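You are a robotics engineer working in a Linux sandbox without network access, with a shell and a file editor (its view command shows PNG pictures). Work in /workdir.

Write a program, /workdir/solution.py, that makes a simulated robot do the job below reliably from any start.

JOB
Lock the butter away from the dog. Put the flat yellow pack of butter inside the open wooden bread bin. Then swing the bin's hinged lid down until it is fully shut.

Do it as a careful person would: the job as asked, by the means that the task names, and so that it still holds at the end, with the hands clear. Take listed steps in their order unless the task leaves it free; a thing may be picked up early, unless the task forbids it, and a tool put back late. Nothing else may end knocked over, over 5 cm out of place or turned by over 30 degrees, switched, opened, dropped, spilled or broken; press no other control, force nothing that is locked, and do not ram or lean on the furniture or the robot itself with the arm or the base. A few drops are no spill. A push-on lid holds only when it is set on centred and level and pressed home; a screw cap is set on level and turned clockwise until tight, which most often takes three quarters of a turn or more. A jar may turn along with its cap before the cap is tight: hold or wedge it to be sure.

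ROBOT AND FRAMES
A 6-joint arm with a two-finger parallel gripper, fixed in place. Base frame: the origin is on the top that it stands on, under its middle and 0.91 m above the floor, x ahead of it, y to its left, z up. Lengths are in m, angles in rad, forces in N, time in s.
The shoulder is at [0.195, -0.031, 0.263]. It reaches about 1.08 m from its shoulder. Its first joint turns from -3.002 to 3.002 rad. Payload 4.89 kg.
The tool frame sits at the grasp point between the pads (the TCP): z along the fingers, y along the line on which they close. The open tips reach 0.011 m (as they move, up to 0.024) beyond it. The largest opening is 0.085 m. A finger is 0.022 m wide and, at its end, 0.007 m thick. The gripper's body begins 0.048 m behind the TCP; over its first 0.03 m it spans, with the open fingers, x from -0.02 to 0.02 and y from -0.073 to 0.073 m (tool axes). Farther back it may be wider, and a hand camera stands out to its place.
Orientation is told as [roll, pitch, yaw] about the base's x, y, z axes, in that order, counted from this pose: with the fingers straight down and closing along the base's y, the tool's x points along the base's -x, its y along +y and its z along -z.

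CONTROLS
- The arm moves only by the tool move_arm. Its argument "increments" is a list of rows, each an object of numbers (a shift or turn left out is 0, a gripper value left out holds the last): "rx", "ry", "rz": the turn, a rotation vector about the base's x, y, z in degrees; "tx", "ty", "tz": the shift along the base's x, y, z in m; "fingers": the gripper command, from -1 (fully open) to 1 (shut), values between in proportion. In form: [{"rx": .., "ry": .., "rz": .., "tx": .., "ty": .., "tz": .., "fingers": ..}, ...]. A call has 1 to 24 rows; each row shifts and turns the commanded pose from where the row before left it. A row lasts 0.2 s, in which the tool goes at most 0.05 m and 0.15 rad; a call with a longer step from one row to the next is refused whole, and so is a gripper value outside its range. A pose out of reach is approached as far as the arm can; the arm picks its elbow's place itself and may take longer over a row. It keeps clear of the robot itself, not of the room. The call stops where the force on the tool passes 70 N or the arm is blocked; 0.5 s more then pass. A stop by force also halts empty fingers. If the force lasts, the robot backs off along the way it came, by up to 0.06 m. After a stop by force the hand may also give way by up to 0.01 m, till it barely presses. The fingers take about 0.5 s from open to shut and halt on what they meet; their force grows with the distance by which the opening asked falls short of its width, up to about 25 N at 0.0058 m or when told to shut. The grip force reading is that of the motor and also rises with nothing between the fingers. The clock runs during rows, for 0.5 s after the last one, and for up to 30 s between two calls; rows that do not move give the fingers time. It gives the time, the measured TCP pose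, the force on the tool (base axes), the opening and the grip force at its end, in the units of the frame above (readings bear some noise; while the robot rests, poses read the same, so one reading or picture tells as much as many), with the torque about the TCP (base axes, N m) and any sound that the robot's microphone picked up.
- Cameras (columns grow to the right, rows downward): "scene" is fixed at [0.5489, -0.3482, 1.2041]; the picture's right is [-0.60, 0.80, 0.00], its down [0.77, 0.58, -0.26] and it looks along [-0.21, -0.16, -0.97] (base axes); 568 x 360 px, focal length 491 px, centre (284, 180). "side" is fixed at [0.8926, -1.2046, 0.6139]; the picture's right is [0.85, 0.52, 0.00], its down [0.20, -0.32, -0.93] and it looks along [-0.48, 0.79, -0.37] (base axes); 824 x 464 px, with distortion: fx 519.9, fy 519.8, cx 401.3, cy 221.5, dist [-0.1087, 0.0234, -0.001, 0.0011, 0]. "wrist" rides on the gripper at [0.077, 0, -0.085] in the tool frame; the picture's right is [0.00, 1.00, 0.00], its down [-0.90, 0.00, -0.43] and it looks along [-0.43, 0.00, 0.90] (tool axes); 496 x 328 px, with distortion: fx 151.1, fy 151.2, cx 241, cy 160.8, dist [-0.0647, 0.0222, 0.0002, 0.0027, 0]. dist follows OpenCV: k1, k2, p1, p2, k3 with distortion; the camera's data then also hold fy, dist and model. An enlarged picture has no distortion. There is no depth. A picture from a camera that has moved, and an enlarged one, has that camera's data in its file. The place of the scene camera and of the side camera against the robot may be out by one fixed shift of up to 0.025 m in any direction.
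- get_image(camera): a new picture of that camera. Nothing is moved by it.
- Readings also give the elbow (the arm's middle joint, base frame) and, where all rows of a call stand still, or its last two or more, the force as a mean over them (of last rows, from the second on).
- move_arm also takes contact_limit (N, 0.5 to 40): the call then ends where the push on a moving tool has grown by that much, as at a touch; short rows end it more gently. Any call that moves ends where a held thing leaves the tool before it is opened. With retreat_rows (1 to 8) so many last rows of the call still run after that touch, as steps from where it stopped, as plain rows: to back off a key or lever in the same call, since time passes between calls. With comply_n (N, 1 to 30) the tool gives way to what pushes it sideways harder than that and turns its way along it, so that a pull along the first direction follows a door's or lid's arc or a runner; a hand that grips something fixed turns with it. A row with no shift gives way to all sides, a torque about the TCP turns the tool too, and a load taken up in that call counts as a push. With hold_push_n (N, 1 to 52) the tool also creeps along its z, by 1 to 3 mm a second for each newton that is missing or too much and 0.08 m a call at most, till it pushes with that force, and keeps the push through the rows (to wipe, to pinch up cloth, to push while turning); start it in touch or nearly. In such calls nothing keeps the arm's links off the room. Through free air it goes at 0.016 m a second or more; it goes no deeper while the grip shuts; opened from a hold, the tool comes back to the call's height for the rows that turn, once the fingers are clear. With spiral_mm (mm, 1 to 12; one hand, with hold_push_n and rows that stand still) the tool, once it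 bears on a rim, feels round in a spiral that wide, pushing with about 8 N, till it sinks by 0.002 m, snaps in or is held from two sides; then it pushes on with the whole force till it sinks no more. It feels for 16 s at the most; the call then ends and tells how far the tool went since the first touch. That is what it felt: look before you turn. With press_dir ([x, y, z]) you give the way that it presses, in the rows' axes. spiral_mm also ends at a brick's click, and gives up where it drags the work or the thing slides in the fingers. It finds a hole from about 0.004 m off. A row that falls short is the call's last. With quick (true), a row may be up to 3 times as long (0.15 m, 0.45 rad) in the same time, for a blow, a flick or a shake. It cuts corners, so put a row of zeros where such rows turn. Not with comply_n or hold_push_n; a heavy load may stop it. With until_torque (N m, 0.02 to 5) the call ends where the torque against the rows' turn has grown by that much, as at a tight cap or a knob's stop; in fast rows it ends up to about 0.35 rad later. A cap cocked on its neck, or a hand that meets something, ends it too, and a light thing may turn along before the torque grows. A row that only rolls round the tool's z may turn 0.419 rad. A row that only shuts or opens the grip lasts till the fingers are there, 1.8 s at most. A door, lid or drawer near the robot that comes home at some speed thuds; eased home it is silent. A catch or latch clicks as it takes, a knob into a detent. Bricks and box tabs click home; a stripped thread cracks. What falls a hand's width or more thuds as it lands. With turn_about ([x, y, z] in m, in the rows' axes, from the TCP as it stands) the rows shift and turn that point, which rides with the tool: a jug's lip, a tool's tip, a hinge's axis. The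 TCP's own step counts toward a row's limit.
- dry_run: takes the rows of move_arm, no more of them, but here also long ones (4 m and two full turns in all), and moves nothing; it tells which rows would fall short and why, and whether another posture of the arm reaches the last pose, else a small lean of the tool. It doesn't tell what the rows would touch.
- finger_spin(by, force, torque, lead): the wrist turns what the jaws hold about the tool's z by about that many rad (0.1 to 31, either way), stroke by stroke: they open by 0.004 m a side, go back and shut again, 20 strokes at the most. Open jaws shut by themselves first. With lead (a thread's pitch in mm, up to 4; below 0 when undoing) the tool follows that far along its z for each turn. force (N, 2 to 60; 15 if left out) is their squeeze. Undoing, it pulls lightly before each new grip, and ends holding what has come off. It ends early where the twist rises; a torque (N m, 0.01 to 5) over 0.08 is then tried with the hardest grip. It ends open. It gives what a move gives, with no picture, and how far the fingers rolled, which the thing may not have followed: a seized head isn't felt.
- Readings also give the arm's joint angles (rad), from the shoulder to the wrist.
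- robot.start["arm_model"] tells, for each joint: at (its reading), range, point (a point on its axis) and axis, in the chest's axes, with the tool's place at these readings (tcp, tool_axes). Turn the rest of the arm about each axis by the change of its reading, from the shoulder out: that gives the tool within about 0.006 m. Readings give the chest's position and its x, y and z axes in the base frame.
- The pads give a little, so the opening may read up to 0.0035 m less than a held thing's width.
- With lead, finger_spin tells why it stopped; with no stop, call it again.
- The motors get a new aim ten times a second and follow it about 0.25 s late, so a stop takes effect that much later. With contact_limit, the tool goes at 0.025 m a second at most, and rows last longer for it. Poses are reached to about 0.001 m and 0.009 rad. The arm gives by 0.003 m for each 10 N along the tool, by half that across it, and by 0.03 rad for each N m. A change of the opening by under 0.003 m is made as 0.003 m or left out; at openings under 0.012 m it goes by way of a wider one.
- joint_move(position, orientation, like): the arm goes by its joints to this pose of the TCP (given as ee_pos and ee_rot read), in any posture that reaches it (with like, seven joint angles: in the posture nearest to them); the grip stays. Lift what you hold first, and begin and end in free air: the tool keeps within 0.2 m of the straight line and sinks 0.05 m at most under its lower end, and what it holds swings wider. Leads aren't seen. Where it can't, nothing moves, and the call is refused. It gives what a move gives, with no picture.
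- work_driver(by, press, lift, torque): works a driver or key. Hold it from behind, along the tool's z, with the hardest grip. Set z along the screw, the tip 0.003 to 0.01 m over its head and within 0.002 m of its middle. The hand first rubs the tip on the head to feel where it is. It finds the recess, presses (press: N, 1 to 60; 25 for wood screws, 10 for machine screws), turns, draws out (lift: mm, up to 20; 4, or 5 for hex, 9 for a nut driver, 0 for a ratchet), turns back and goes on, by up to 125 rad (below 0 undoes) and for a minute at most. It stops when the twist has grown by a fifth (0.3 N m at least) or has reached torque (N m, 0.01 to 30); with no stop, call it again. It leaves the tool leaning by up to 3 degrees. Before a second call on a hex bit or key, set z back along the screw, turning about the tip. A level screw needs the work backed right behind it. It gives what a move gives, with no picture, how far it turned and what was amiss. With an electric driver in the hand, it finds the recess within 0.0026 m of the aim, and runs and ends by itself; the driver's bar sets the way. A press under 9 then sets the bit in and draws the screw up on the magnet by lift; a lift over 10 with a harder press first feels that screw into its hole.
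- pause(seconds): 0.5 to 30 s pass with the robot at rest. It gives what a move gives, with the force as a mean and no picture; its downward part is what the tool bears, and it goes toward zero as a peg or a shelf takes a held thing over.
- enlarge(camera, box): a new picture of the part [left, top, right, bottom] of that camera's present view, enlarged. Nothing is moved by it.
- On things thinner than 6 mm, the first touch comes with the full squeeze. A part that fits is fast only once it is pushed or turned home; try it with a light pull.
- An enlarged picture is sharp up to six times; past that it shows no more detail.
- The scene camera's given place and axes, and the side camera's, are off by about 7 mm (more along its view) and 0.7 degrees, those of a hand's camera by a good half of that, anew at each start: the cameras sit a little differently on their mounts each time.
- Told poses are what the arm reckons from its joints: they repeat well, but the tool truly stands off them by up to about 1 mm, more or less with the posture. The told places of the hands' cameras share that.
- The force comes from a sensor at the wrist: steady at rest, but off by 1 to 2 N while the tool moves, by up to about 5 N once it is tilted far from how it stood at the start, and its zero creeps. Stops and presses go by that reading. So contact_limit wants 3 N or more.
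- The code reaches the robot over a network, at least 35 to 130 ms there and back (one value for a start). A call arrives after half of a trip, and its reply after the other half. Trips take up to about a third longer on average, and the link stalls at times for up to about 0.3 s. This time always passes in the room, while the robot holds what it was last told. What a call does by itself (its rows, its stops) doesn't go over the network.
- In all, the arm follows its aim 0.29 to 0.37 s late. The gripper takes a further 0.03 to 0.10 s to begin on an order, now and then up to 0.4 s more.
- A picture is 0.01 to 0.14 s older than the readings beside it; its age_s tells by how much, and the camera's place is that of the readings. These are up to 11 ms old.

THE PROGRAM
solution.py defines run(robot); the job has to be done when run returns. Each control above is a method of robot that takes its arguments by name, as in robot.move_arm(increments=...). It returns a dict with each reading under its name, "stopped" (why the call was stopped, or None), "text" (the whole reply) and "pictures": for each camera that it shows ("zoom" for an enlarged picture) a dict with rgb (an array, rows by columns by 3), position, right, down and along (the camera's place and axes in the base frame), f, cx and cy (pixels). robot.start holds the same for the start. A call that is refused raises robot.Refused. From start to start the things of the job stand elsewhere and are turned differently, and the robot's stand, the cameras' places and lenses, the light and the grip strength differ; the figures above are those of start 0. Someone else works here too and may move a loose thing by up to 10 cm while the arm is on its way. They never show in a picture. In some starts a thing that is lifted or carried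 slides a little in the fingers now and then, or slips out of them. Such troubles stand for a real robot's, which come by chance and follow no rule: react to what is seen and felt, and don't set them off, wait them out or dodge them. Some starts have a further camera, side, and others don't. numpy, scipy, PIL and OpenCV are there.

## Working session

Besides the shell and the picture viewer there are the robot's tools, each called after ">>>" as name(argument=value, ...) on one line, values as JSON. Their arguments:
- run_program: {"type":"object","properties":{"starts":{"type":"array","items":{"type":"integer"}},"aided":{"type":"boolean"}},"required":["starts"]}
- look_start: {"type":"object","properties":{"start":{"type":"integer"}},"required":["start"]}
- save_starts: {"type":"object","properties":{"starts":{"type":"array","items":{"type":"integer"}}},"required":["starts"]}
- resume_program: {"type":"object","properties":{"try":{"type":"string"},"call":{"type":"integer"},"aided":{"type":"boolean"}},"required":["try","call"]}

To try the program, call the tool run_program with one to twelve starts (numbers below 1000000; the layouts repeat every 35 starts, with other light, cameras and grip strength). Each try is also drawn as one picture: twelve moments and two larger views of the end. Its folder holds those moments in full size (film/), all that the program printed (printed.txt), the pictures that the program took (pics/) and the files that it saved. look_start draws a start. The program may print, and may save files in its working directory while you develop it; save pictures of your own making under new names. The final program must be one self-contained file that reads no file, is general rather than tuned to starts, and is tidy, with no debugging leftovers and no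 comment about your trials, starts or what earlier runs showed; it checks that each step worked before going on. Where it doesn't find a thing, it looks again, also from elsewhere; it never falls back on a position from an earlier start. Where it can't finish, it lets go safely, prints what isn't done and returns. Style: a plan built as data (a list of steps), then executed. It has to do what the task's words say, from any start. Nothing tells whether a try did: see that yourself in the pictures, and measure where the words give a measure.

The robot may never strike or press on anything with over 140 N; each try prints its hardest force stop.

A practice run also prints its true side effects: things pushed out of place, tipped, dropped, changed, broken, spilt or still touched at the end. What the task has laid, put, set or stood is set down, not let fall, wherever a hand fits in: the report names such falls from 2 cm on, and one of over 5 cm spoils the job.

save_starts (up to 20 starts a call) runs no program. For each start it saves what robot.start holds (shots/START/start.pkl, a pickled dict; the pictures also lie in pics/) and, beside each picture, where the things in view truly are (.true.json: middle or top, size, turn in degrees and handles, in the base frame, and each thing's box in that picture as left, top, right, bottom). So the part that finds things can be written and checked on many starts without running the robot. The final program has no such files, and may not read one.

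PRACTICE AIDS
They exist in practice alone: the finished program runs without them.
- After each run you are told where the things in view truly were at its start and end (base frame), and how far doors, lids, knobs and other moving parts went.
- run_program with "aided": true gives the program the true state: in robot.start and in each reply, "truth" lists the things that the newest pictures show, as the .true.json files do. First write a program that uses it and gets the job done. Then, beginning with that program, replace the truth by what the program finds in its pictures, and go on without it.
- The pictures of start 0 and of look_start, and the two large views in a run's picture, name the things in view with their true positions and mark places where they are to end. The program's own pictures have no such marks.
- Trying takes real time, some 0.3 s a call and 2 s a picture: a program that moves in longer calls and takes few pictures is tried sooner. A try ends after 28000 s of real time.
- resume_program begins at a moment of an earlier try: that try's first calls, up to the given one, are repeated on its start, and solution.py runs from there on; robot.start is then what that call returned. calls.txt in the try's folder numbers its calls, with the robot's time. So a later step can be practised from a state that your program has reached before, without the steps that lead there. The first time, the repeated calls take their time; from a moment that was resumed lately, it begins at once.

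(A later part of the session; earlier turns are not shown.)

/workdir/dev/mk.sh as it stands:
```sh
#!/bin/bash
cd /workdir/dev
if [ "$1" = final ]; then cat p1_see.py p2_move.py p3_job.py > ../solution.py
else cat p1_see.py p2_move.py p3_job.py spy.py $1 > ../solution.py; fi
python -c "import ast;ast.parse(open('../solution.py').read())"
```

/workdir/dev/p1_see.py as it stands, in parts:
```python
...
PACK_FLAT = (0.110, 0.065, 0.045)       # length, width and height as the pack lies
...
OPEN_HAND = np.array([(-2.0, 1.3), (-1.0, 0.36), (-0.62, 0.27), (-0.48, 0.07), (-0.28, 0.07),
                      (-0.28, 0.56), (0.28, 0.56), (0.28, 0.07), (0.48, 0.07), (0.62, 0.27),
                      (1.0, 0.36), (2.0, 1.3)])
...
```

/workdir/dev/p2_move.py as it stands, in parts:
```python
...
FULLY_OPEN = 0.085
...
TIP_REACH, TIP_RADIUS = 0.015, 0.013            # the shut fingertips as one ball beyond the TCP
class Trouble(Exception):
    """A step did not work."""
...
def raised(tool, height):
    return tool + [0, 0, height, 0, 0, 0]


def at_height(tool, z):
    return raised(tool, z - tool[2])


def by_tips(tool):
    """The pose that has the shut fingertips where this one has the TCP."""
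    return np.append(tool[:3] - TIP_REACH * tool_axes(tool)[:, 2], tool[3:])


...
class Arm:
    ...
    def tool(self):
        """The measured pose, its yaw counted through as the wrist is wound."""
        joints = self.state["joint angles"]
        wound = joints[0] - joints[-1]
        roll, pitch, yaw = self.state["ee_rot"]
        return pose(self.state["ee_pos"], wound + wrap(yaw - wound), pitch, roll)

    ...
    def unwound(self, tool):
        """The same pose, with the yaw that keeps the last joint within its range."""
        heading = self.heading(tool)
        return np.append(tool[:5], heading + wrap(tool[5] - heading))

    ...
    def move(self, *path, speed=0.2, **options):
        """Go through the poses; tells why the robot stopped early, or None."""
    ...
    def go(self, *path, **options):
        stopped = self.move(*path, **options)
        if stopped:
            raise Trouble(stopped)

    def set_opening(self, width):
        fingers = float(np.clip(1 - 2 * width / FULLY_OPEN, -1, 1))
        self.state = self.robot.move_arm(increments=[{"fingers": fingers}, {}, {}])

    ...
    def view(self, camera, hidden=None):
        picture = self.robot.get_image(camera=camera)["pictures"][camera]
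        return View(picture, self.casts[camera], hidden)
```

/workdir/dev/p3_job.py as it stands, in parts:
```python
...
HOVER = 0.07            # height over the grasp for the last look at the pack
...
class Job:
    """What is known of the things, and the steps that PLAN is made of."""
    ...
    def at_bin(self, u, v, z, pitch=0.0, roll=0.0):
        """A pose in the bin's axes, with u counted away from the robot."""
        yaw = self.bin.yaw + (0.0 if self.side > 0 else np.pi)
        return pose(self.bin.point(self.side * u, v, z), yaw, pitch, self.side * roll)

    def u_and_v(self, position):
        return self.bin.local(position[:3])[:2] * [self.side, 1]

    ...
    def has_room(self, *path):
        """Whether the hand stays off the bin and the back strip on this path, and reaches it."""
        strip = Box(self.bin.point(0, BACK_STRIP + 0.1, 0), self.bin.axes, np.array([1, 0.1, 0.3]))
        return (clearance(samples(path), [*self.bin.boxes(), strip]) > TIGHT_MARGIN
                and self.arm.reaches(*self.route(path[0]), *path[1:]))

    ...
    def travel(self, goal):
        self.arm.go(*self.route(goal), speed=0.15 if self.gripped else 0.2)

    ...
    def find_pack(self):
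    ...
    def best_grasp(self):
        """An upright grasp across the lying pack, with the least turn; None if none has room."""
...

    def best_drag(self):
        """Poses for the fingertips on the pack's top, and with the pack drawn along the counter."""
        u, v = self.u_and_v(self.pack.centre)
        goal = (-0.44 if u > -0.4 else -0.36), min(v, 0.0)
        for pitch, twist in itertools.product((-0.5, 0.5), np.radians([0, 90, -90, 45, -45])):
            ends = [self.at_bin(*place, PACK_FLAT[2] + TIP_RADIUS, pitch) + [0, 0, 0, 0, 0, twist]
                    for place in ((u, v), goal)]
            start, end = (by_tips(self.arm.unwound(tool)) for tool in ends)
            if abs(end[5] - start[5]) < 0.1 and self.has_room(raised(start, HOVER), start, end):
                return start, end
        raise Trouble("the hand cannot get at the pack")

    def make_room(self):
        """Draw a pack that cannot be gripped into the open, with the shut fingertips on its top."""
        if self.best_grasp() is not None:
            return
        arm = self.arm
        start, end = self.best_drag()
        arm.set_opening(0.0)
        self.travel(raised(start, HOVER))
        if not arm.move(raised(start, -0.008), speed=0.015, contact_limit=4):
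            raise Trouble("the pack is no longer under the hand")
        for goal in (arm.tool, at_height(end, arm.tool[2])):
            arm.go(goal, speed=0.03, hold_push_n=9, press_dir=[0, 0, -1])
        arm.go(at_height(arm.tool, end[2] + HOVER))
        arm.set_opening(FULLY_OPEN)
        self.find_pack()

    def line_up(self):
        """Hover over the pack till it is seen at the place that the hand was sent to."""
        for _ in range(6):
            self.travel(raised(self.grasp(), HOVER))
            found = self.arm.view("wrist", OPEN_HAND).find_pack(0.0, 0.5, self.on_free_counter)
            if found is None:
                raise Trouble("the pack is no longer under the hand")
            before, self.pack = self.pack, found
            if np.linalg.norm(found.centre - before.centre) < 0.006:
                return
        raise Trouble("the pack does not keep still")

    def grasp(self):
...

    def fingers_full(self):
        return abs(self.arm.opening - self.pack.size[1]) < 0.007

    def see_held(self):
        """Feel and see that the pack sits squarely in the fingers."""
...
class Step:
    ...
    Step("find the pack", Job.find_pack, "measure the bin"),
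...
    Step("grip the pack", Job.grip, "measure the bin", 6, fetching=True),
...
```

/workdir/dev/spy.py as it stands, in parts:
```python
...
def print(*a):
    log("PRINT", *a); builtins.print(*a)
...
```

>>> run_program(starts=[1001,1012,1023,1034,1045,1056,1067,1078,1089,1049])

```text
start 1001: the program ran to its end; ended at 79 s after 42 calls; force stops 0; side effects: none; picture: runs/025_start1001/film.png
truly, at the start (base frame, m): salted butter box middle [0.603, 0.028, 0.023], turned 152.0 degrees; bread bin inside top [0.85, 0.14, 0.012], turned 0.0 degrees; bread bin lid middle [0.85, 0.225, 0.253], turned to 80.0 degrees (shut 0.0, open 88.0); lavender stalk middle [0.632, 0.503, 0.314], turned -1.0 degrees; spray trigger middle [0.63, 0.39, 0.213], turned to -0.0 degrees (shut 0.0, open 22.0); red ribbon bow middle [0.585, 0.474, 0.235], turned 0.0 degrees; short lavender stalk middle [0.62, 0.545, 0.297], turned 0.0 degrees
truly, at the end (base frame, m): salted butter box middle [0.842, 0.142, 0.047], turned 180.0 degrees; bread bin lid middle [0.85, 0.138, 0.138], turned to -0.0 degrees (shut 0.0, open 88.0); spray trigger middle [0.63, 0.39, 0.213], turned to -0.0 degrees (shut 0.0, open 22.0); lavender stalk middle [0.632, 0.503, 0.314], turned -1.0 degrees; succulent tray middle [0.743, 0.485, 0.239], turned 0.0 degrees; red ribbon bow middle [0.585, 0.474, 0.235], turned 0.0 degrees; kitchen spray bottle middle [0.663, 0.39, 0.134], turned 0.0 degrees; bread bin middle [0.85, 0.14, 0.065], turned 0.0 degrees; slice of bread middle [0.775, 0.139, 0.019]; plant food dropper bottle middle [0.82, 0.52, 0.265], turned 0.0 degrees; white brush pot middle [0.63, 0.53, 0.263], turned 0.0 degrees; short lavender stalk middle [0.62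, 0.545, 0.297], turned 0.0 degrees; black paint brush middle [0.634, 0.549, 0.301], turned -3.0 degrees; white ginger jar middle [0.712, 0.578, 0.293], turned 0.0 degrees; soap plunger middle [0.97, 0.395, 0.151], slid to -0.0 (shut 0.0, open 0.014)
truly, parts that move: bread bin lid turns from 0 (shut) to 88 (open) degrees: 80 at the start, -0 to 80 on the way, -0 at the end; spray trigger turns from 0 (shut) to 22 (open) degrees: -0 at the start, -0 to -0 on the way, -0 at the end; soap plunger slides from 0 (shut) to 14 (open) mm: -0 at the start, -0 to -0 on the way, -0 at the end; window top drawer slides from 0 (shut) to 420 (open) mm: 0 at the start, 0 to 0 on the way, 0 at the end; window second drawer slides from 0 (shut) to 420 (open) mm: 0 at the start, 0 to 0 on the way, 0 at the end
Done: the butter is in the bread bin and the lid is shut.

start 1012: the program ran to its end; ended at 82 s after 46 calls; force stops 0; side effects: none; picture: runs/025_start1012/film.png
truly, at the start (base frame, m): salted butter box middle [0.267, -0.504, 0.023], turned 172.0 degrees; bread bin inside top [0.594, -0.608, 0.012], turned -45.0 degrees; bread bin lid middle [0.654, -0.548, 0.253], turned to 80.0 degrees (shut 0.0, open 88.0); spray trigger middle [0.615, -0.275, 0.213], turned to -0.0 degrees (shut 0.0, open 22.0); lavender stalk middle [0.697, -0.198, 0.314], turned -46.0 degrees; red ribbon bow middle [0.643, -0.185, 0.235], turned -45.0 degrees; short lavender stalk middle [0.718, -0.159, 0.297], turned -45.0 degrees
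truly, at the end (base frame, m): salted butter box middle [0.584, -0.603, 0.047], turned 135.0 degrees; bread bin lid middle [0.593, -0.609, 0.138], turned to -0.0 degrees (shut 0.0, open 88.0); spray trigger middle [0.615, -0.275, 0.213], turned to -0.0 degrees (shut 0.0, open 22.0); lavender stalk middle [0.697, -0.198, 0.314], turned -46.0 degrees; succulent tray middle [0.762, -0.288, 0.239], turned -45.0 degrees; red ribbon bow middle [0.643, -0.185, 0.235], turned -45.0 degrees; kitchen spray bottle middle [0.639, -0.299, 0.134], turned -45.0 degrees; bread bin middle [0.594, -0.608, 0.065], turned -45.0 degrees; slice of bread middle [0.54, -0.556, 0.019]; plant food dropper bottle middle [0.841, -0.318, 0.265], turned -45.0 degrees; white brush pot middle [0.714, -0.177, 0.263], turned -45.0 degrees; short lavender stalk middle [0.718, -0.159, 0.297], turned -45.0 degrees; black paint brush middle [0.731, -0.166, 0.301], turned -48.0 degrees; white ginger jar middle [0.806, -0.201, 0.293], turned -45.0 degrees; soap plunger middle [0.859, -0.513, 0.151], slid to -0.0 (shut 0.0, open 0.014)
truly, parts that move: bread bin lid turns from 0 (shut) to 88 (open) degrees: 80 at the start, -0 to 80 on the way, -0 at the end; spray trigger turns from 0 (shut) to 22 (open) degrees: -0 at the start, -0 to -0 on the way, -0 at the end; soap plunger slides from 0 (shut) to 14 (open) mm: -0 at the start, -0 to -0 on the way, -0 at the end; left cupboard right door turns from 0 (shut) to 100 (open) degrees: 0 at the start, 0 to 0 on the way, 0 at the end; window top drawer slides from 0 (shut) to 420 (open) mm: 0 at the start, 0 to 0 on the way, 0 at the end; window second drawer slides from 0 (shut) to 420 (open) mm: 0 at the start, 0 to 0 on the way, 0 at the end
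Done: the butter is in the bread bin and the lid is shut.

start 1023: the program ran to its end; ended at 169 s after 119 calls; force stops 0; side effects: none; picture: runs/025_start1023/film.png
truly, at the start (base frame, m): salted butter box middle [0.304, 0.153, 0.023], turned -110.0 degrees; bread bin inside top [0.608, 0.594, 0.012], turned 45.0 degrees; bread bin lid middle [0.548, 0.654, 0.253], turned to 80.0 degrees (shut 0.0, open 88.0)
truly, at the end (base frame, m): salted butter box middle [0.6, 0.588, 0.047], turned -135.0 degrees; bread bin inside top [0.608, 0.594, 0.012], turned 45.0 degrees; bread bin lid middle [0.609, 0.593, 0.138], turned to -0.0 degrees (shut 0.0, open 88.0); spray trigger middle [0.275, 0.615, 0.213], turned to -0.0 degrees (shut 0.0, open 22.0); lavender stalk middle [0.198, 0.697, 0.314], turned 44.0 degrees; succulent tray middle [0.288, 0.762, 0.239], turned 45.0 degrees; red ribbon bow middle [0.185, 0.643, 0.235], turned 45.0 degrees; kitchen spray bottle middle [0.299, 0.639, 0.134], turned 45.0 degrees; bread bin middle [0.608, 0.594, 0.065], turned 45.0 degrees; slice of bread middle [0.556, 0.54, 0.019]; white brush pot middle [0.177, 0.714, 0.263], turned 45.0 degrees; plant food dropper bottle middle [0.318, 0.841, 0.265], turned 45.0 degrees; short lavender stalk middle [0.159, 0.718, 0.297], turned 45.0 degrees; black paint brush middle [0.166, 0.731, 0.301], turned 42.0 degrees; white ginger jar middle [0.201, 0.806, 0.293], turned 45.0 degrees; soap plunger middle [0.513, 0.859, 0.151], slid to -0.0 (shut 0.0, open 0.014)
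truly, parts that move: bread bin lid turns from 0 (shut) to 88 (open) degrees: 80 at the start, -0 to 80 on the way, -0 at the end; spray trigger turns from 0 (shut) to 22 (open) degrees: -0 at the start, -0 to -0 on the way, -0 at the end; left cupboard right door turns from 0 (shut) to 100 (open) degrees: 0 at the start, 0 to 0 on the way, 0 at the end; soap plunger slides from 0 (shut) to 14 (open) mm: -0 at the start, -0 to -0 on the way, -0 at the end; window top drawer slides from 0 (shut) to 420 (open) mm: 0 at the start, 0 to 0 on the way, 0 at the end
Could not lift the pack: stopped in row 4: the held thing left the tool.
Could not lift the pack: the pack has slid too far out of the fingers.
Could not free the hand: stopped in row 1: the held thing left the tool.
Could not lift the pack: stopped in row 4: the held thing left the tool.
Done: the butter is in the bread bin and the lid is shut.

start 1034: the program ran to its end; ended at 82 s after 42 calls; force stops 0; side effects: none; picture: runs/025_start1034/film.png
truly, at the start (base frame, m): salted butter box middle [0.369, -0.561, 0.023], turned 133.0 degrees; bread bin inside top [0.665, -0.679, 0.012], turned -45.0 degrees; bread bin lid middle [0.725, -0.619, 0.253], turned to 80.0 degrees (shut 0.0, open 88.0)
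truly, at the end (base frame, m): salted butter box middle [0.662, -0.667, 0.047], turned 135.0 degrees; bread bin inside top [0.665, -0.679, 0.012], turned -45.0 degrees; bread bin lid middle [0.664, -0.68, 0.138], turned to -0.0 degrees (shut 0.0, open 88.0); spray trigger middle [0.686, -0.346, 0.213], turned to -0.0 degrees (shut 0.0, open 22.0); lavender stalk middle [0.768, -0.268, 0.314], turned -46.0 degrees; succulent tray middle [0.833, -0.359, 0.239], turned -45.0 degrees; red ribbon bow middle [0.714, -0.255, 0.235], turned -45.0 degrees; kitchen spray bottle middle [0.709, -0.37, 0.134], turned -45.0 degrees; bread bin middle [0.665, -0.679, 0.065], turned -45.0 degrees; slice of bread middle [0.611, -0.626, 0.019]; white brush pot middle [0.785, -0.247, 0.263], turned -45.0 degrees; plant food dropper bottle middle [0.912, -0.389, 0.265], turned -45.0 degrees; short lavender stalk middle [0.788, -0.23, 0.297], turned -45.0 degrees; black paint brush middle [0.802, -0.236, 0.301], turned -48.0 degrees; white ginger jar middle [0.877, -0.271, 0.293], turned -45.0 degrees; soap plunger middle [0.93, -0.583, 0.151], slid to -0.0 (shut 0.0, open 0.014)
truly, parts that move: bread bin lid turns from 0 (shut) to 88 (open) degrees: 80 at the start, -0 to 80 on the way, -0 at the end; spray trigger turns from 0 (shut) to 22 (open) degrees: -0 at the start, -0 to -0 on the way, -0 at the end; window top drawer slides from 0 (shut) to 420 (open) mm: 0 at the start, 0 to 0 on the way, 0 at the end; left cupboard right door turns from 0 (shut) to 100 (open) degrees: 0 at the start, 0 to 0 on the way, 0 at the end; soap plunger slides from 0 (shut) to 14 (open) mm: -0 at the start, -0 to -0 on the way, -0 at the end; window second drawer slides from 0 (shut) to 420 (open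) mm: 0 at the start, 0 to 0 on the way, 0 at the end
Done: the butter is in the bread bin and the lid is shut.

start 1045: the program ran to its end; ended at 83 s after 45 calls; force stops 0; side effects: none; picture: runs/025_start1045/film.png
truly, at the start (base frame, m): salted butter box middle [0.298, -0.481, 0.023], turned -141.0 degrees; bread bin inside top [0.665, -0.679, 0.012], turned -45.0 degrees; bread bin lid middle [0.725, -0.619, 0.253], turned to 80.0 degrees (shut 0.0, open 88.0)
truly, at the end (base frame, m): salted butter box middle [0.662, -0.669, 0.047], turned 135.0 degrees; bread bin inside top [0.665, -0.679, 0.012], turned -45.0 degrees; bread bin lid middle [0.664, -0.68, 0.138], turned to -0.0 degrees (shut 0.0, open 88.0); spray trigger middle [0.686, -0.346, 0.213], turned to -0.0 degrees (shut 0.0, open 22.0); lavender stalk middle [0.768, -0.268, 0.314], turned -46.0 degrees; succulent tray middle [0.833, -0.359, 0.239], turned -45.0 degrees; red ribbon bow middle [0.714, -0.255, 0.235], turned -45.0 degrees; kitchen spray bottle middle [0.709, -0.37, 0.134], turned -45.0 degrees; bread bin middle [0.665, -0.679, 0.065], turned -45.0 degrees; slice of bread middle [0.611, -0.626, 0.019]; plant food dropper bottle middle [0.912, -0.389, 0.265], turned -45.0 degrees; white brush pot middle [0.785, -0.247, 0.263], turned -45.0 degrees; short lavender stalk middle [0.788, -0.23, 0.297], turned -45.0 degrees; black paint brush middle [0.802, -0.236, 0.301], turned -48.0 degrees; white ginger jar middle [0.877, -0.271, 0.293], turned -45.0 degrees; soap plunger middle [0.93, -0.583, 0.151], slid to -0.0 (shut 0.0, open 0.014)
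truly, parts that move: bread bin lid turns from 0 (shut) to 88 (open) degrees: 80 at the start, -0 to 80 on the way, -0 at the end; spray trigger turns from 0 (shut) to 22 (open) degrees: -0 at the start, -0 to -0 on the way, -0 at the end; soap plunger slides from 0 (shut) to 14 (open) mm: -0 at the start, -0 to -0 on the way, -0 at the end; left cupboard right door turns from 0 (shut) to 100 (open) degrees: 0 at the start, 0 to 0 on the way, 0 at the end; window second drawer slides from 0 (shut) to 420 (open) mm: 0 at the start, 0 to 0 on the way, 0 at the end
Done: the butter is in the bread bin and the lid is shut.

start 1056: the program ran to its end; ended at 82 s after 46 calls; force stops 0; side effects: none; picture: runs/025_start1056/film.png
truly, at the start (base frame, m): salted butter box middle [0.298, -0.249, 0.023], turned 78.0 degrees; bread bin inside top [0.665, -0.608, 0.012], turned -45.0 degrees; bread bin lid middle [0.725, -0.548, 0.253], turned to 80.0 degrees (shut 0.0, open 88.0)
truly, at the end (base frame, m): salted butter box middle [0.661, -0.597, 0.047], turned 135.0 degrees; bread bin inside top [0.665, -0.608, 0.012], turned -45.0 degrees; bread bin lid middle [0.664, -0.609, 0.138], turned to -0.0 degrees (shut 0.0, open 88.0); spray trigger middle [0.686, -0.275, 0.213], turned to -0.0 degrees (shut 0.0, open 22.0); lavender stalk middle [0.768, -0.197, 0.314], turned -46.0 degrees; succulent tray middle [0.833, -0.288, 0.239], turned -45.0 degrees; red ribbon bow middle [0.714, -0.184, 0.235], turned -45.0 degrees; kitchen spray bottle middle [0.709, -0.299, 0.134], turned -45.0 degrees; bread bin middle [0.665, -0.608, 0.065], turned -45.0 degrees; slice of bread middle [0.611, -0.556, 0.019]; white brush pot middle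 [0.785, -0.176, 0.263], turned -45.0 degrees; plant food dropper bottle middle [0.912, -0.318, 0.265], turned -45.0 degrees; short lavender stalk middle [0.788, -0.159, 0.297], turned -45.0 degrees; black paint brush middle [0.802, -0.166, 0.301], turned -48.0 degrees; white ginger jar middle [0.877, -0.2, 0.293], turned -45.0 degrees; soap plunger middle [0.93, -0.513, 0.151], slid to -0.0 (shut 0.0, open 0.014)
truly, parts that move: bread bin lid turns from 0 (shut) to 88 (open) degrees: 80 at the start, -0 to 80 on the way, -0 at the end; spray trigger turns from 0 (shut) to 22 (open) degrees: -0 at the start, -0 to -0 on the way, -0 at the end; extractor wall switch turns from -9 (shut) to 9 (open) degrees: -9 at the start, -9 to -9 on the way, -9 at the end; soap plunger slides from 0 (shut) to 14 (open) mm: -0 at the start, -0 to -0 on the way, -0 at the end; window top drawer slides from 0 (shut) to 420 (open) mm: 0 at the start, 0 to 0 on the way, 0 at the end; window second drawer slides from 0 (shut) to 420 (open) mm: 0 at the start, 0 to 0 on the way, 0 at the end
Done: the butter is in the bread bin and the lid is shut.

start 1067: the program ran to its end; ended at 85 s after 48 calls; force stops 0; side effects: none; picture: runs/025_start1067/film.png
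truly, at the start (base frame, m): salted butter box middle [0.41, -0.518, 0.023], turned -59.0 degrees; bread bin inside top [0.665, -0.679, 0.012], turned -45.0 degrees; bread bin lid middle [0.725, -0.619, 0.253], turned to 80.0 degrees (shut 0.0, open 88.0)
truly, at the end (base frame, m): salted butter box middle [0.656, -0.667, 0.047], turned -45.0 degrees; bread bin inside top [0.665, -0.679, 0.012], turned -45.0 degrees; bread bin lid middle [0.664, -0.68, 0.138], turned to -0.0 degrees (shut 0.0, open 88.0); spray trigger middle [0.686, -0.346, 0.213], turned to -0.0 degrees (shut 0.0, open 22.0); lavender stalk middle [0.768, -0.268, 0.314], turned -46.0 degrees; succulent tray middle [0.833, -0.359, 0.239], turned -45.0 degrees; red ribbon bow middle [0.714, -0.255, 0.235], turned -45.0 degrees; kitchen spray bottle middle [0.709, -0.37, 0.134], turned -45.0 degrees; bread bin middle [0.665, -0.679, 0.065], turned -45.0 degrees; slice of bread middle [0.611, -0.626, 0.019]; white brush pot middle [0.785, -0.247, 0.263], turned -45.0 degrees; plant food dropper bottle middle [0.912, -0.389, 0.265], turned -45.0 degrees; short lavender stalk middle [0.788, -0.23, 0.297], turned -45.0 degrees; black paint brush middle [0.802, -0.236, 0.301], turned -48.0 degrees; white ginger jar middle [0.877, -0.271, 0.293], turned -45.0 degrees; soap plunger middle [0.93, -0.583, 0.151], slid to -0.0 (shut 0.0, open 0.014)
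truly, parts that move: bread bin lid turns from 0 (shut) to 88 (open) degrees: 80 at the start, -0 to 80 on the way, -0 at the end; spray trigger turns from 0 (shut) to 22 (open) degrees: -0 at the start, -0 to -0 on the way, -0 at the end; window top drawer slides from 0 (shut) to 420 (open) mm: 0 at the start, 0 to 0 on the way, 0 at the end; soap plunger slides from 0 (shut) to 14 (open) mm: -0 at the start, -0 to -0 on the way, -0 at the end
Done: the butter is in the bread bin and the lid is shut.

start 1078: the program ran to its end; ended at 75 s after 42 calls; force stops 0; side effects: none; picture: runs/025_start1078/film.png
truly, at the start (base frame, m): salted butter box middle [0.443, -0.377, 0.023], turned 162.0 degrees; bread bin inside top [0.594, -0.608, 0.012], turned -45.0 degrees; bread bin lid middle [0.654, -0.548, 0.253], turned to 80.0 degrees (shut 0.0, open 88.0); lavender stalk middle [0.697, -0.197, 0.314], turned -46.0 degrees; spray trigger middle [0.615, -0.275, 0.213], turned to -0.0 degrees (shut 0.0, open 22.0); red ribbon bow middle [0.643, -0.184, 0.235], turned -45.0 degrees; short lavender stalk middle [0.718, -0.159, 0.297], turned -45.0 degrees; black paint brush middle [0.731, -0.166, 0.301], turned -48.0 degrees; white brush pot middle [0.714, -0.176, 0.263], turned -45.0 degrees; succulent tray middle [0.762, -0.288, 0.239], turned -45.0 degrees
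truly, at the end (base frame, m): salted butter box middle [0.594, -0.594, 0.047], turned 136.0 degrees; bread bin lid middle [0.593, -0.609, 0.138], turned to -0.0 degrees (shut 0.0, open 88.0); spray trigger middle [0.615, -0.275, 0.213], turned to -0.0 degrees (shut 0.0, open 22.0); lavender stalk middle [0.697, -0.197, 0.314], turned -46.0 degrees; succulent tray middle [0.762, -0.288, 0.239], turned -45.0 degrees; red ribbon bow middle [0.643, -0.184, 0.235], turned -45.0 degrees; kitchen spray bottle middle [0.639, -0.299, 0.134], turned -45.0 degrees; bread bin middle [0.594, -0.608, 0.065], turned -45.0 degrees; plant food dropper bottle middle [0.842, -0.318, 0.265], turned -45.0 degrees; white brush pot middle [0.714, -0.176, 0.263], turned -45.0 degrees; black paint brush middle [0.731, -0.166, 0.301], turned -48.0 degrees; white ginger jar middle [0.806, -0.2, 0.293], turned -45.0 degrees; soap plunger middle [0.859, -0.513, 0.151], slid to -0.0 (shut 0.0, open 0.014); slice of bread middle [0.636, -0.651, 0.019]
truly, parts that move: bread bin lid turns from 0 (shut) to 88 (open) degrees: 80 at the start, -0 to 80 on the way, -0 at the end; spray trigger turns from 0 (shut) to 22 (open) degrees: -0 at the start, -0 to -0 on the way, -0 at the end; window top drawer slides from 0 (shut) to 420 (open) mm: 0 at the start, 0 to 0 on the way, 0 at the end; soap plunger slides from 0 (shut) to 14 (open) mm: -0 at the start, -0 to -0 on the way, -0 at the end; window second drawer slides from 0 (shut) to 420 (open) mm: 0 at the start, 0 to 0 on the way, 0 at the end
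Done: the butter is in the bread bin and the lid is shut.

start 1089: the program ran to its end; ended at 122 s after 78 calls; force stops 0; side effects: none; picture: runs/025_start1089/film.png
truly, at the start (base frame, m): salted butter box middle [0.177, -0.515, 0.023], turned -44.0 degrees; bread bin inside top [0.665, -0.679, 0.012], turned -45.0 degrees; bread bin lid middle [0.724, -0.619, 0.253], turned to 80.0 degrees (shut 0.0, open 88.0)
truly, at the end (base frame, m): salted butter box middle [0.659, -0.669, 0.047], turned -45.0 degrees; bread bin lid middle [0.663, -0.68, 0.138], turned to -0.0 degrees (shut 0.0, open 88.0); spray trigger middle [0.686, -0.346, 0.213], turned to -0.0 degrees (shut 0.0, open 22.0); lavender stalk middle [0.768, -0.268, 0.314], turned -46.0 degrees; succulent tray middle [0.833, -0.359, 0.239], turned -45.0 degrees; red ribbon bow middle [0.713, -0.255, 0.235], turned -45.0 degrees; kitchen spray bottle middle [0.709, -0.37, 0.134], turned -45.0 degrees; bread bin middle [0.665, -0.679, 0.065], turned -45.0 degrees; slice of bread middle [0.611, -0.627, 0.019]; white brush pot middle [0.785, -0.247, 0.263], turned -45.0 degrees; plant food dropper bottle middle [0.912, -0.389, 0.265], turned -45.0 degrees; short lavender stalk middle [0.788, -0.23, 0.297], turned -45.0 degrees; black paint brush middle [0.801, -0.237, 0.301], turned -48.0 degrees; white ginger jar middle [0.877, -0.272, 0.293], turned -45.0 degrees; soap plunger middle [0.93, -0.584, 0.151], slid to -0.0 (shut 0.0, open 0.014)
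truly, parts that move: bread bin lid turns from 0 (shut) to 88 (open) degrees: 80 at the start, -0 to 80 on the way, -0 at the end; spray trigger turns from 0 (shut) to 22 (open) degrees: -0 at the start, -0 to -0 on the way, -0 at the end; left cupboard right door turns from 0 (shut) to 100 (open) degrees: 0 at the start, 0 to 0 on the way, 0 at the end; soap plunger slides from 0 (shut) to 14 (open) mm: -0 at the start, -0 to -0 on the way, -0 at the end
Could not lift the pack: stopped in row 4: the held thing left the tool.
Could not carry the pack to the bin: stopped in row 7: the held thing left the tool.
Done: the butter is in the bread bin and the lid is shut.

start 1049: the program ran to its end; ended at 117 s after 62 calls; force stops 0; side effects: none; picture: runs/025_start1049/film.png
truly, at the start (base frame, m): salted butter box middle [0.281, 0.153, 0.023], turned -53.0 degrees; bread bin inside top [0.644, 0.629, 0.012], turned 45.0 degrees; bread bin lid middle [0.584, 0.689, 0.253], turned to 80.0 degrees (shut 0.0, open 88.0); lavender stalk middle [0.233, 0.732, 0.314], turned 44.0 degrees; short lavender stalk middle [0.195, 0.753, 0.297], turned 45.0 degrees; red ribbon bow middle [0.22, 0.678, 0.235], turned 45.0 degrees; black paint brush middle [0.202, 0.766, 0.301], turned 42.0 degrees; spray trigger middle [0.311, 0.65, 0.213], turned to -0.0 degrees (shut 0.0, open 22.0); white brush pot middle [0.212, 0.749, 0.263], turned 45.0 degrees; extractor wall switch middle [-0.077, 0.39, 0.174], turned to -9.0 degrees (shut -9.0, open 9.0); white ginger jar middle [0.236, 0.841, 0.293], turned 45.0 degrees
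truly, at the end (base frame, m): salted butter box middle [0.635, 0.62, 0.047], turned 45.0 degrees; bread bin inside top [0.644, 0.629, 0.012], turned 45.0 degrees; bread bin lid middle [0.645, 0.628, 0.138], turned to -0.0 degrees (shut 0.0, open 88.0); spray trigger middle [0.311, 0.65, 0.213], turned to -0.0 degrees (shut 0.0, open 22.0); lavender stalk middle [0.233, 0.732, 0.314], turned 44.0 degrees; succulent tray middle [0.324, 0.798, 0.239], turned 45.0 degrees; red ribbon bow middle [0.22, 0.678, 0.235], turned 45.0 degrees; kitchen spray bottle middle [0.335, 0.674, 0.134], turned 45.0 degrees; bread bin middle [0.644, 0.629, 0.065], turned 45.0 degrees; slice of bread middle [0.591, 0.576, 0.019]; white brush pot middle [0.212, 0.749, 0.263], turned 45.0 degrees; plant food dropper bottle middle [0.354, 0.877, 0.265], turned 45.0 degrees; short lavender stalk middle [0.195, 0.753, 0.297], turned 45.0 degrees; black paint brush middle [0.202, 0.766, 0.301], turned 42.0 degrees; white ginger jar middle [0.236, 0.841, 0.293], turned 45.0 degrees
truly, parts that move: bread bin lid turns from 0 (shut) to 88 (open) degrees: 80 at the start, -0 to 80 on the way, -0 at the end; spray trigger turns from 0 (shut) to 22 (open) degrees: -0 at the start, -0 to -0 on the way, -0 at the end; extractor wall switch turns from -9 (shut) to 9 (open) degrees: -9 at the start, -9 to -9 on the way, -9 at the end; soap plunger slides from 0 (shut) to 14 (open) mm: -0 at the start, -0 to -0 on the way, -0 at the end
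Could not make room to grip the pack: the arm fell short of its goal.
Done: the butter is in the bread bin and the lid is shut.
```

View /workdir/runs/025_start1049/film.png

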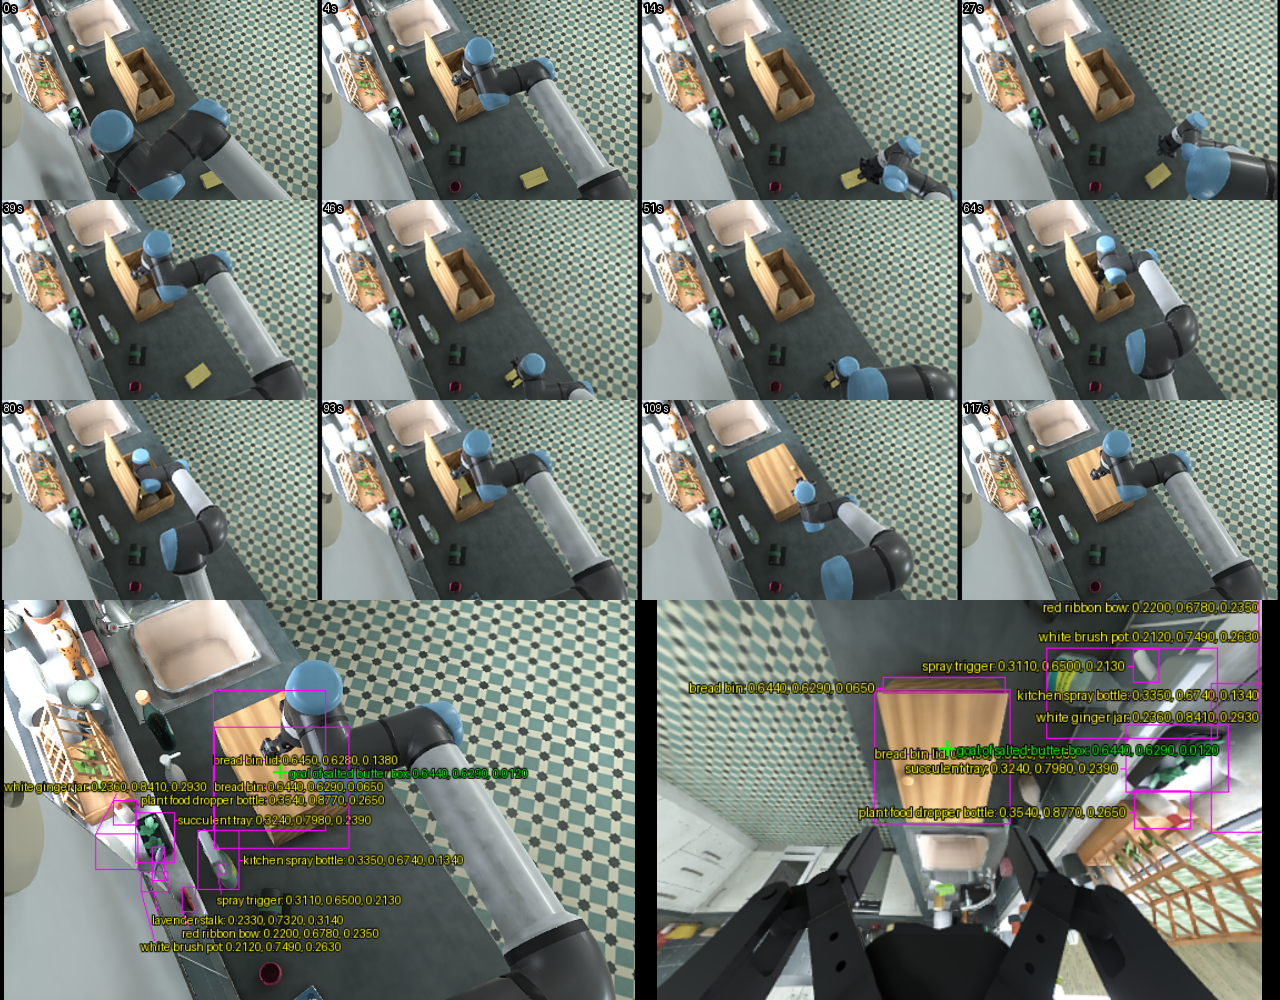

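```bash
cd /workdir; sed -n 5,26p runs/025_start1049/calls.txt | tr '\n' ';'
```

```text
5 6.4 s move_arm;6 6.5 s get_image;7 6.7 s dry_run;8 6.8 s dry_run;9 6.8 s dry_run;10 6.9 s dry_run;11 8.6 s move_arm;12 13.5 s move_arm;13 19.3 s move_arm;14 20.4 s move_arm;15 21.3 s move_arm;16 26.9 s move_arm;17 31.0 s move_arm;18 32.1 s pause;19 33.2 s move_arm;20 35.1 s move_arm;21 39.2 s move_arm;22 39.4 s get_image;23 39.6 s get_image;24 42.0 s move_arm;25 42.1 s get_image;26 42.2 s dry_run;
```

```bash
cd /workdir/dev; cp ../solution.py old/final_v1.py; cat > x_img.py <<'E'

def run(robot):
    r = robot.get_image(camera="scene")
    print(robot.start["ee_pos"], robot.start["ee_rot"], robot.start["contact_force"], [t for t in r["truth"] if "butter" in t["name"]])
E
./mk.sh x_img.py
```

```text
(no output)
```

>>> resume_program(try="025_start1049", call=16, aided=true)

```text
start 1049: the program ran to its end; ended at 27 s after 1 calls; force stops 0; side effects: none; picture: runs/026_start1049/film.png
truly, at the start (base frame, m): salted butter box middle [0.281, 0.153, 0.023], turned -53.0 degrees; bread bin inside top [0.644, 0.629, 0.012], turned 45.0 degrees; bread bin lid middle [0.584, 0.689, 0.253], turned to 80.0 degrees (shut 0.0, open 88.0); lavender stalk middle [0.233, 0.732, 0.314], turned 44.0 degrees; short lavender stalk middle [0.195, 0.753, 0.297], turned 45.0 degrees; red ribbon bow middle [0.22, 0.678, 0.235], turned 45.0 degrees; black paint brush middle [0.202, 0.766, 0.301], turned 42.0 degrees; spray trigger middle [0.311, 0.65, 0.213], turned to -0.0 degrees (shut 0.0, open 22.0); white brush pot middle [0.212, 0.749, 0.263], turned 45.0 degrees; extractor wall switch middle [-0.077, 0.39, 0.174], turned to -9.0 degrees (shut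 -9.0, open 9.0); white ginger jar middle [0.236, 0.841, 0.293], turned 45.0 degrees
truly, at the end (base frame, m): salted butter box middle [0.271, 0.228, 0.023], turned -39.0 degrees; bread bin inside top [0.644, 0.629, 0.012], turned 45.0 degrees; bread bin lid middle [0.584, 0.689, 0.253], turned to 80.0 degrees (shut 0.0, open 88.0); bin liner roll middle [0.285, 0.534, 0.028], turned 13.0 degrees; pink measuring cup middle [0.142, 0.495, 0.024], turned 45.0 degrees; garden notebook middle [0.03, 0.349, 0.004], turned 53.0 degrees; slice of bread middle [0.591, 0.576, 0.019]; kitchen spray bottle middle [0.335, 0.674, 0.134], turned 45.0 degrees; spray trigger middle [0.311, 0.65, 0.213], turned to -0.0 degrees (shut 0.0, open 22.0)
truly, parts that move: bread bin lid turns from 0 (shut) to 88 (open) degrees: 80 at the start, 80 to 80 on the way, 80 at the end; spray trigger turns from 0 (shut) to 22 (open) degrees: -0 at the start, -0 to -0 on the way, -0 at the end; extractor wall switch turns from -9 (shut) to 9 (open) degrees: -9 at the start, -9 to -9 on the way, -9 at the end
[0.3796, 0.2412, 0.0553] [0.003, -0.499, 2.362] [0.5, 0.9, 1.9] [{'name': 'salted butter box', 'centre': [0.271, 0.228, 0.023], 'size': [0.11, 0.065, 0.045], 'yaw': -39.0, 'tilt': 0, 'foot_top_z': [0.0, 0.045]}]
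```

>>> resume_program(try="025_start1049", call=14, aided=true)

```text
start 1049: the program ran to its end; ended at 21 s after 1 calls; force stops 0; side effects: salted butter box is still touched; picture: runs/027_start1049/film.png
truly, at the start (base frame, m): salted butter box middle [0.281, 0.153, 0.023], turned -53.0 degrees; bread bin inside top [0.644, 0.629, 0.012], turned 45.0 degrees; bread bin lid middle [0.584, 0.689, 0.253], turned to 80.0 degrees (shut 0.0, open 88.0); lavender stalk middle [0.233, 0.732, 0.314], turned 44.0 degrees; short lavender stalk middle [0.195, 0.753, 0.297], turned 45.0 degrees; red ribbon bow middle [0.22, 0.678, 0.235], turned 45.0 degrees; black paint brush middle [0.202, 0.766, 0.301], turned 42.0 degrees; spray trigger middle [0.311, 0.65, 0.213], turned to -0.0 degrees (shut 0.0, open 22.0); white brush pot middle [0.212, 0.749, 0.263], turned 45.0 degrees; extractor wall switch middle [-0.077, 0.39, 0.174], turned to -9.0 degrees (shut -9.0, open 9.0); white ginger jar middle [0.236, 0.841, 0.293], turned 45.0 degrees
truly, at the end (base frame, m): salted butter box middle [0.254, 0.199, 0.022], turned -55.0 degrees; bread bin inside top [0.644, 0.629, 0.012], turned 45.0 degrees; bread bin lid middle [0.584, 0.689, 0.253], turned to 80.0 degrees (shut 0.0, open 88.0); garden notebook middle [0.03, 0.349, 0.004], turned 53.0 degrees; small white bowl middle [-0.083, 0.228, 0.023], turned 45.0 degrees; pink measuring cup middle [0.142, 0.495, 0.024], turned 45.0 degrees; bin liner roll middle [0.285, 0.534, 0.028], turned 13.0 degrees; gate key middle [-0.135, 0.155, 0.002], turned 10.0 degrees
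truly, parts that move: bread bin lid turns from 0 (shut) to 88 (open) degrees: 80 at the start, 80 to 80 on the way, 80 at the end; spray trigger turns from 0 (shut) to 22 (open) degrees: -0 at the start, -0 to -0 on the way, -0 at the end; extractor wall switch turns from -9 (shut) to 9 (open) degrees: -9 at the start, -9 to -9 on the way, -9 at the end
[0.2821, 0.1398, 0.0673] [0.0, -0.499, 2.369] [0.8, -0.1, 1.9] [{'name': 'salted butter box', 'centre': [0.254, 0.199, 0.022], 'size': [0.11, 0.065, 0.045], 'yaw': -55.0, 'tilt': 0, 'foot_top_z': [0.0, 0.045]}]
```

```bash
cd /workdir/dev; python3 - <<'E'
s=open('p3_job.py').read()
a=s.index("    def best_drag(self):"); b=s.index("    def fingers_full")
s=s[:a]+'''    def best_drag(self):
        """Poses for the fingertips on the pack's top, and with the pack drawn along the counter."""
        u, v = self.u_and_v(self.pack.centre)
        places = [(u, v, self.pack.size[2] + TIP_RADIUS),
                  (-0.44 if u > -0.4 else -0.36, min(v, 0.0), PACK_FLAT[2] + TIP_RADIUS)]
        for pitch, twist in itertools.product((-0.5, 0.5), np.radians([0, 90, -90, 45, -45])):
            ends = [self.at_bin(*place, pitch) + [0, 0, 0, 0, 0, twist] for place in places]
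            start, end = (by_tips(self.arm.unwound(tool)) for tool in ends)
            if abs(end[5] - start[5]) < 0.1 and self.has_room(raised(start, HOVER), start, end):
                return start, end
        raise Trouble("the hand cannot get at the pack")

    def line_up(self):
        """Hover over the pack till it is seen at the place that the hand was sent to."""
        for _ in range(6):
            grasp = self.best_grasp()
            self.travel(raised(self.best_drag()[0] if grasp is None else grasp, HOVER))
            found = self.arm.view("wrist", OPEN_HAND).find_pack(0.0, 0.5, self.on_free_counter)
            if found is None:
                raise Trouble("the pack is no longer under the hand")
            before, self.pack = self.pack, found
            if np.linalg.norm(found.centre - before.centre) < 0.006:
                return
        raise Trouble("the pack does not keep still")

    def make_room(self):
        """Draw a pack that cannot be gripped into the open, with the shut fingertips on its top."""
        if self.best_grasp() is not None:
            return
        arm = self.arm
        start, end = self.best_drag()
        self.travel(raised(start, HOVER))
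        arm.set_opening(0.0)
        if not arm.move(at_height(start, end[2] - 0.008), speed=0.015, contact_limit=4):
            raise Trouble("the pack is no longer under the hand")
        for goal in (arm.tool, at_height(end, arm.tool[2])):
            arm.go(goal, speed=0.03, hold_push_n=9, press_dir=[0, 0, -1])
        arm.go(raised(arm.tool, HOVER))
        arm.set_opening(FULLY_OPEN)
        self.find_pack()
        self.line_up()

    def grip(self):
        grasp = self.best_grasp()
        if grasp is None:
            raise Trouble("there is no room to grip the pack where it now lies")
        self.travel(raised(grasp, HOVER))
        self.arm.go(grasp, contact_limit=6)
        self.arm.set_opening(0.0)
        self.gripped, self.slide = self.see_held(), 0.0

'''+s[b:]
s=s.replace('''    Step("make room to grip the pack", Job.make_room, "measure the bin", 6, fetching=True),
    Step("line up over the pack", Job.line_up, "find the pack", 10, fetching=True),
''','''    Step("line up over the pack", Job.line_up, "measure the bin", 8, fetching=True),
    Step("make room to grip the pack", Job.make_room, "measure the bin", 6, fetching=True),
''')
open('p3_job.py','w').write(s)
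E
./mk.sh; grep -n "Step(" p3_job.py
```

```text
335:    Step("find the bin", Job.find_bin, "find the bin", tries=2),
336:    Step("measure the bin", Job.measure_bin, "find the bin"),
337:    Step("find the pack", Job.find_pack, "measure the bin"),
338:    Step("line up over the pack", Job.line_up, "measure the bin", 8, fetching=True),
339:    Step("make room to grip the pack", Job.make_room, "measure the bin", 6, fetching=True),
340:    Step("grip the pack", Job.grip, "measure the bin", 6, fetching=True),
341:    Step("lift the pack", Job.lift, "find the pack", 20, fetching=True),
342:    Step("carry the pack to the bin", Job.carry, "measure the bin", 15, fetching=True),
343:    Step("lay the pack into the bin", Job.put_in, "measure the bin", 8, fetching=True),
344:    Step("see that the pack is in", Job.check_stowed, "measure the bin", fetching=True),
345:    Step("measure the lid", Job.measure_bin, "measure the lid"),
346:    Step("swing the lid down", Job.swing_lid, "measure the lid"),
347:    Step("see that the lid is shut", Job.check_shut, "measure the lid"),
```

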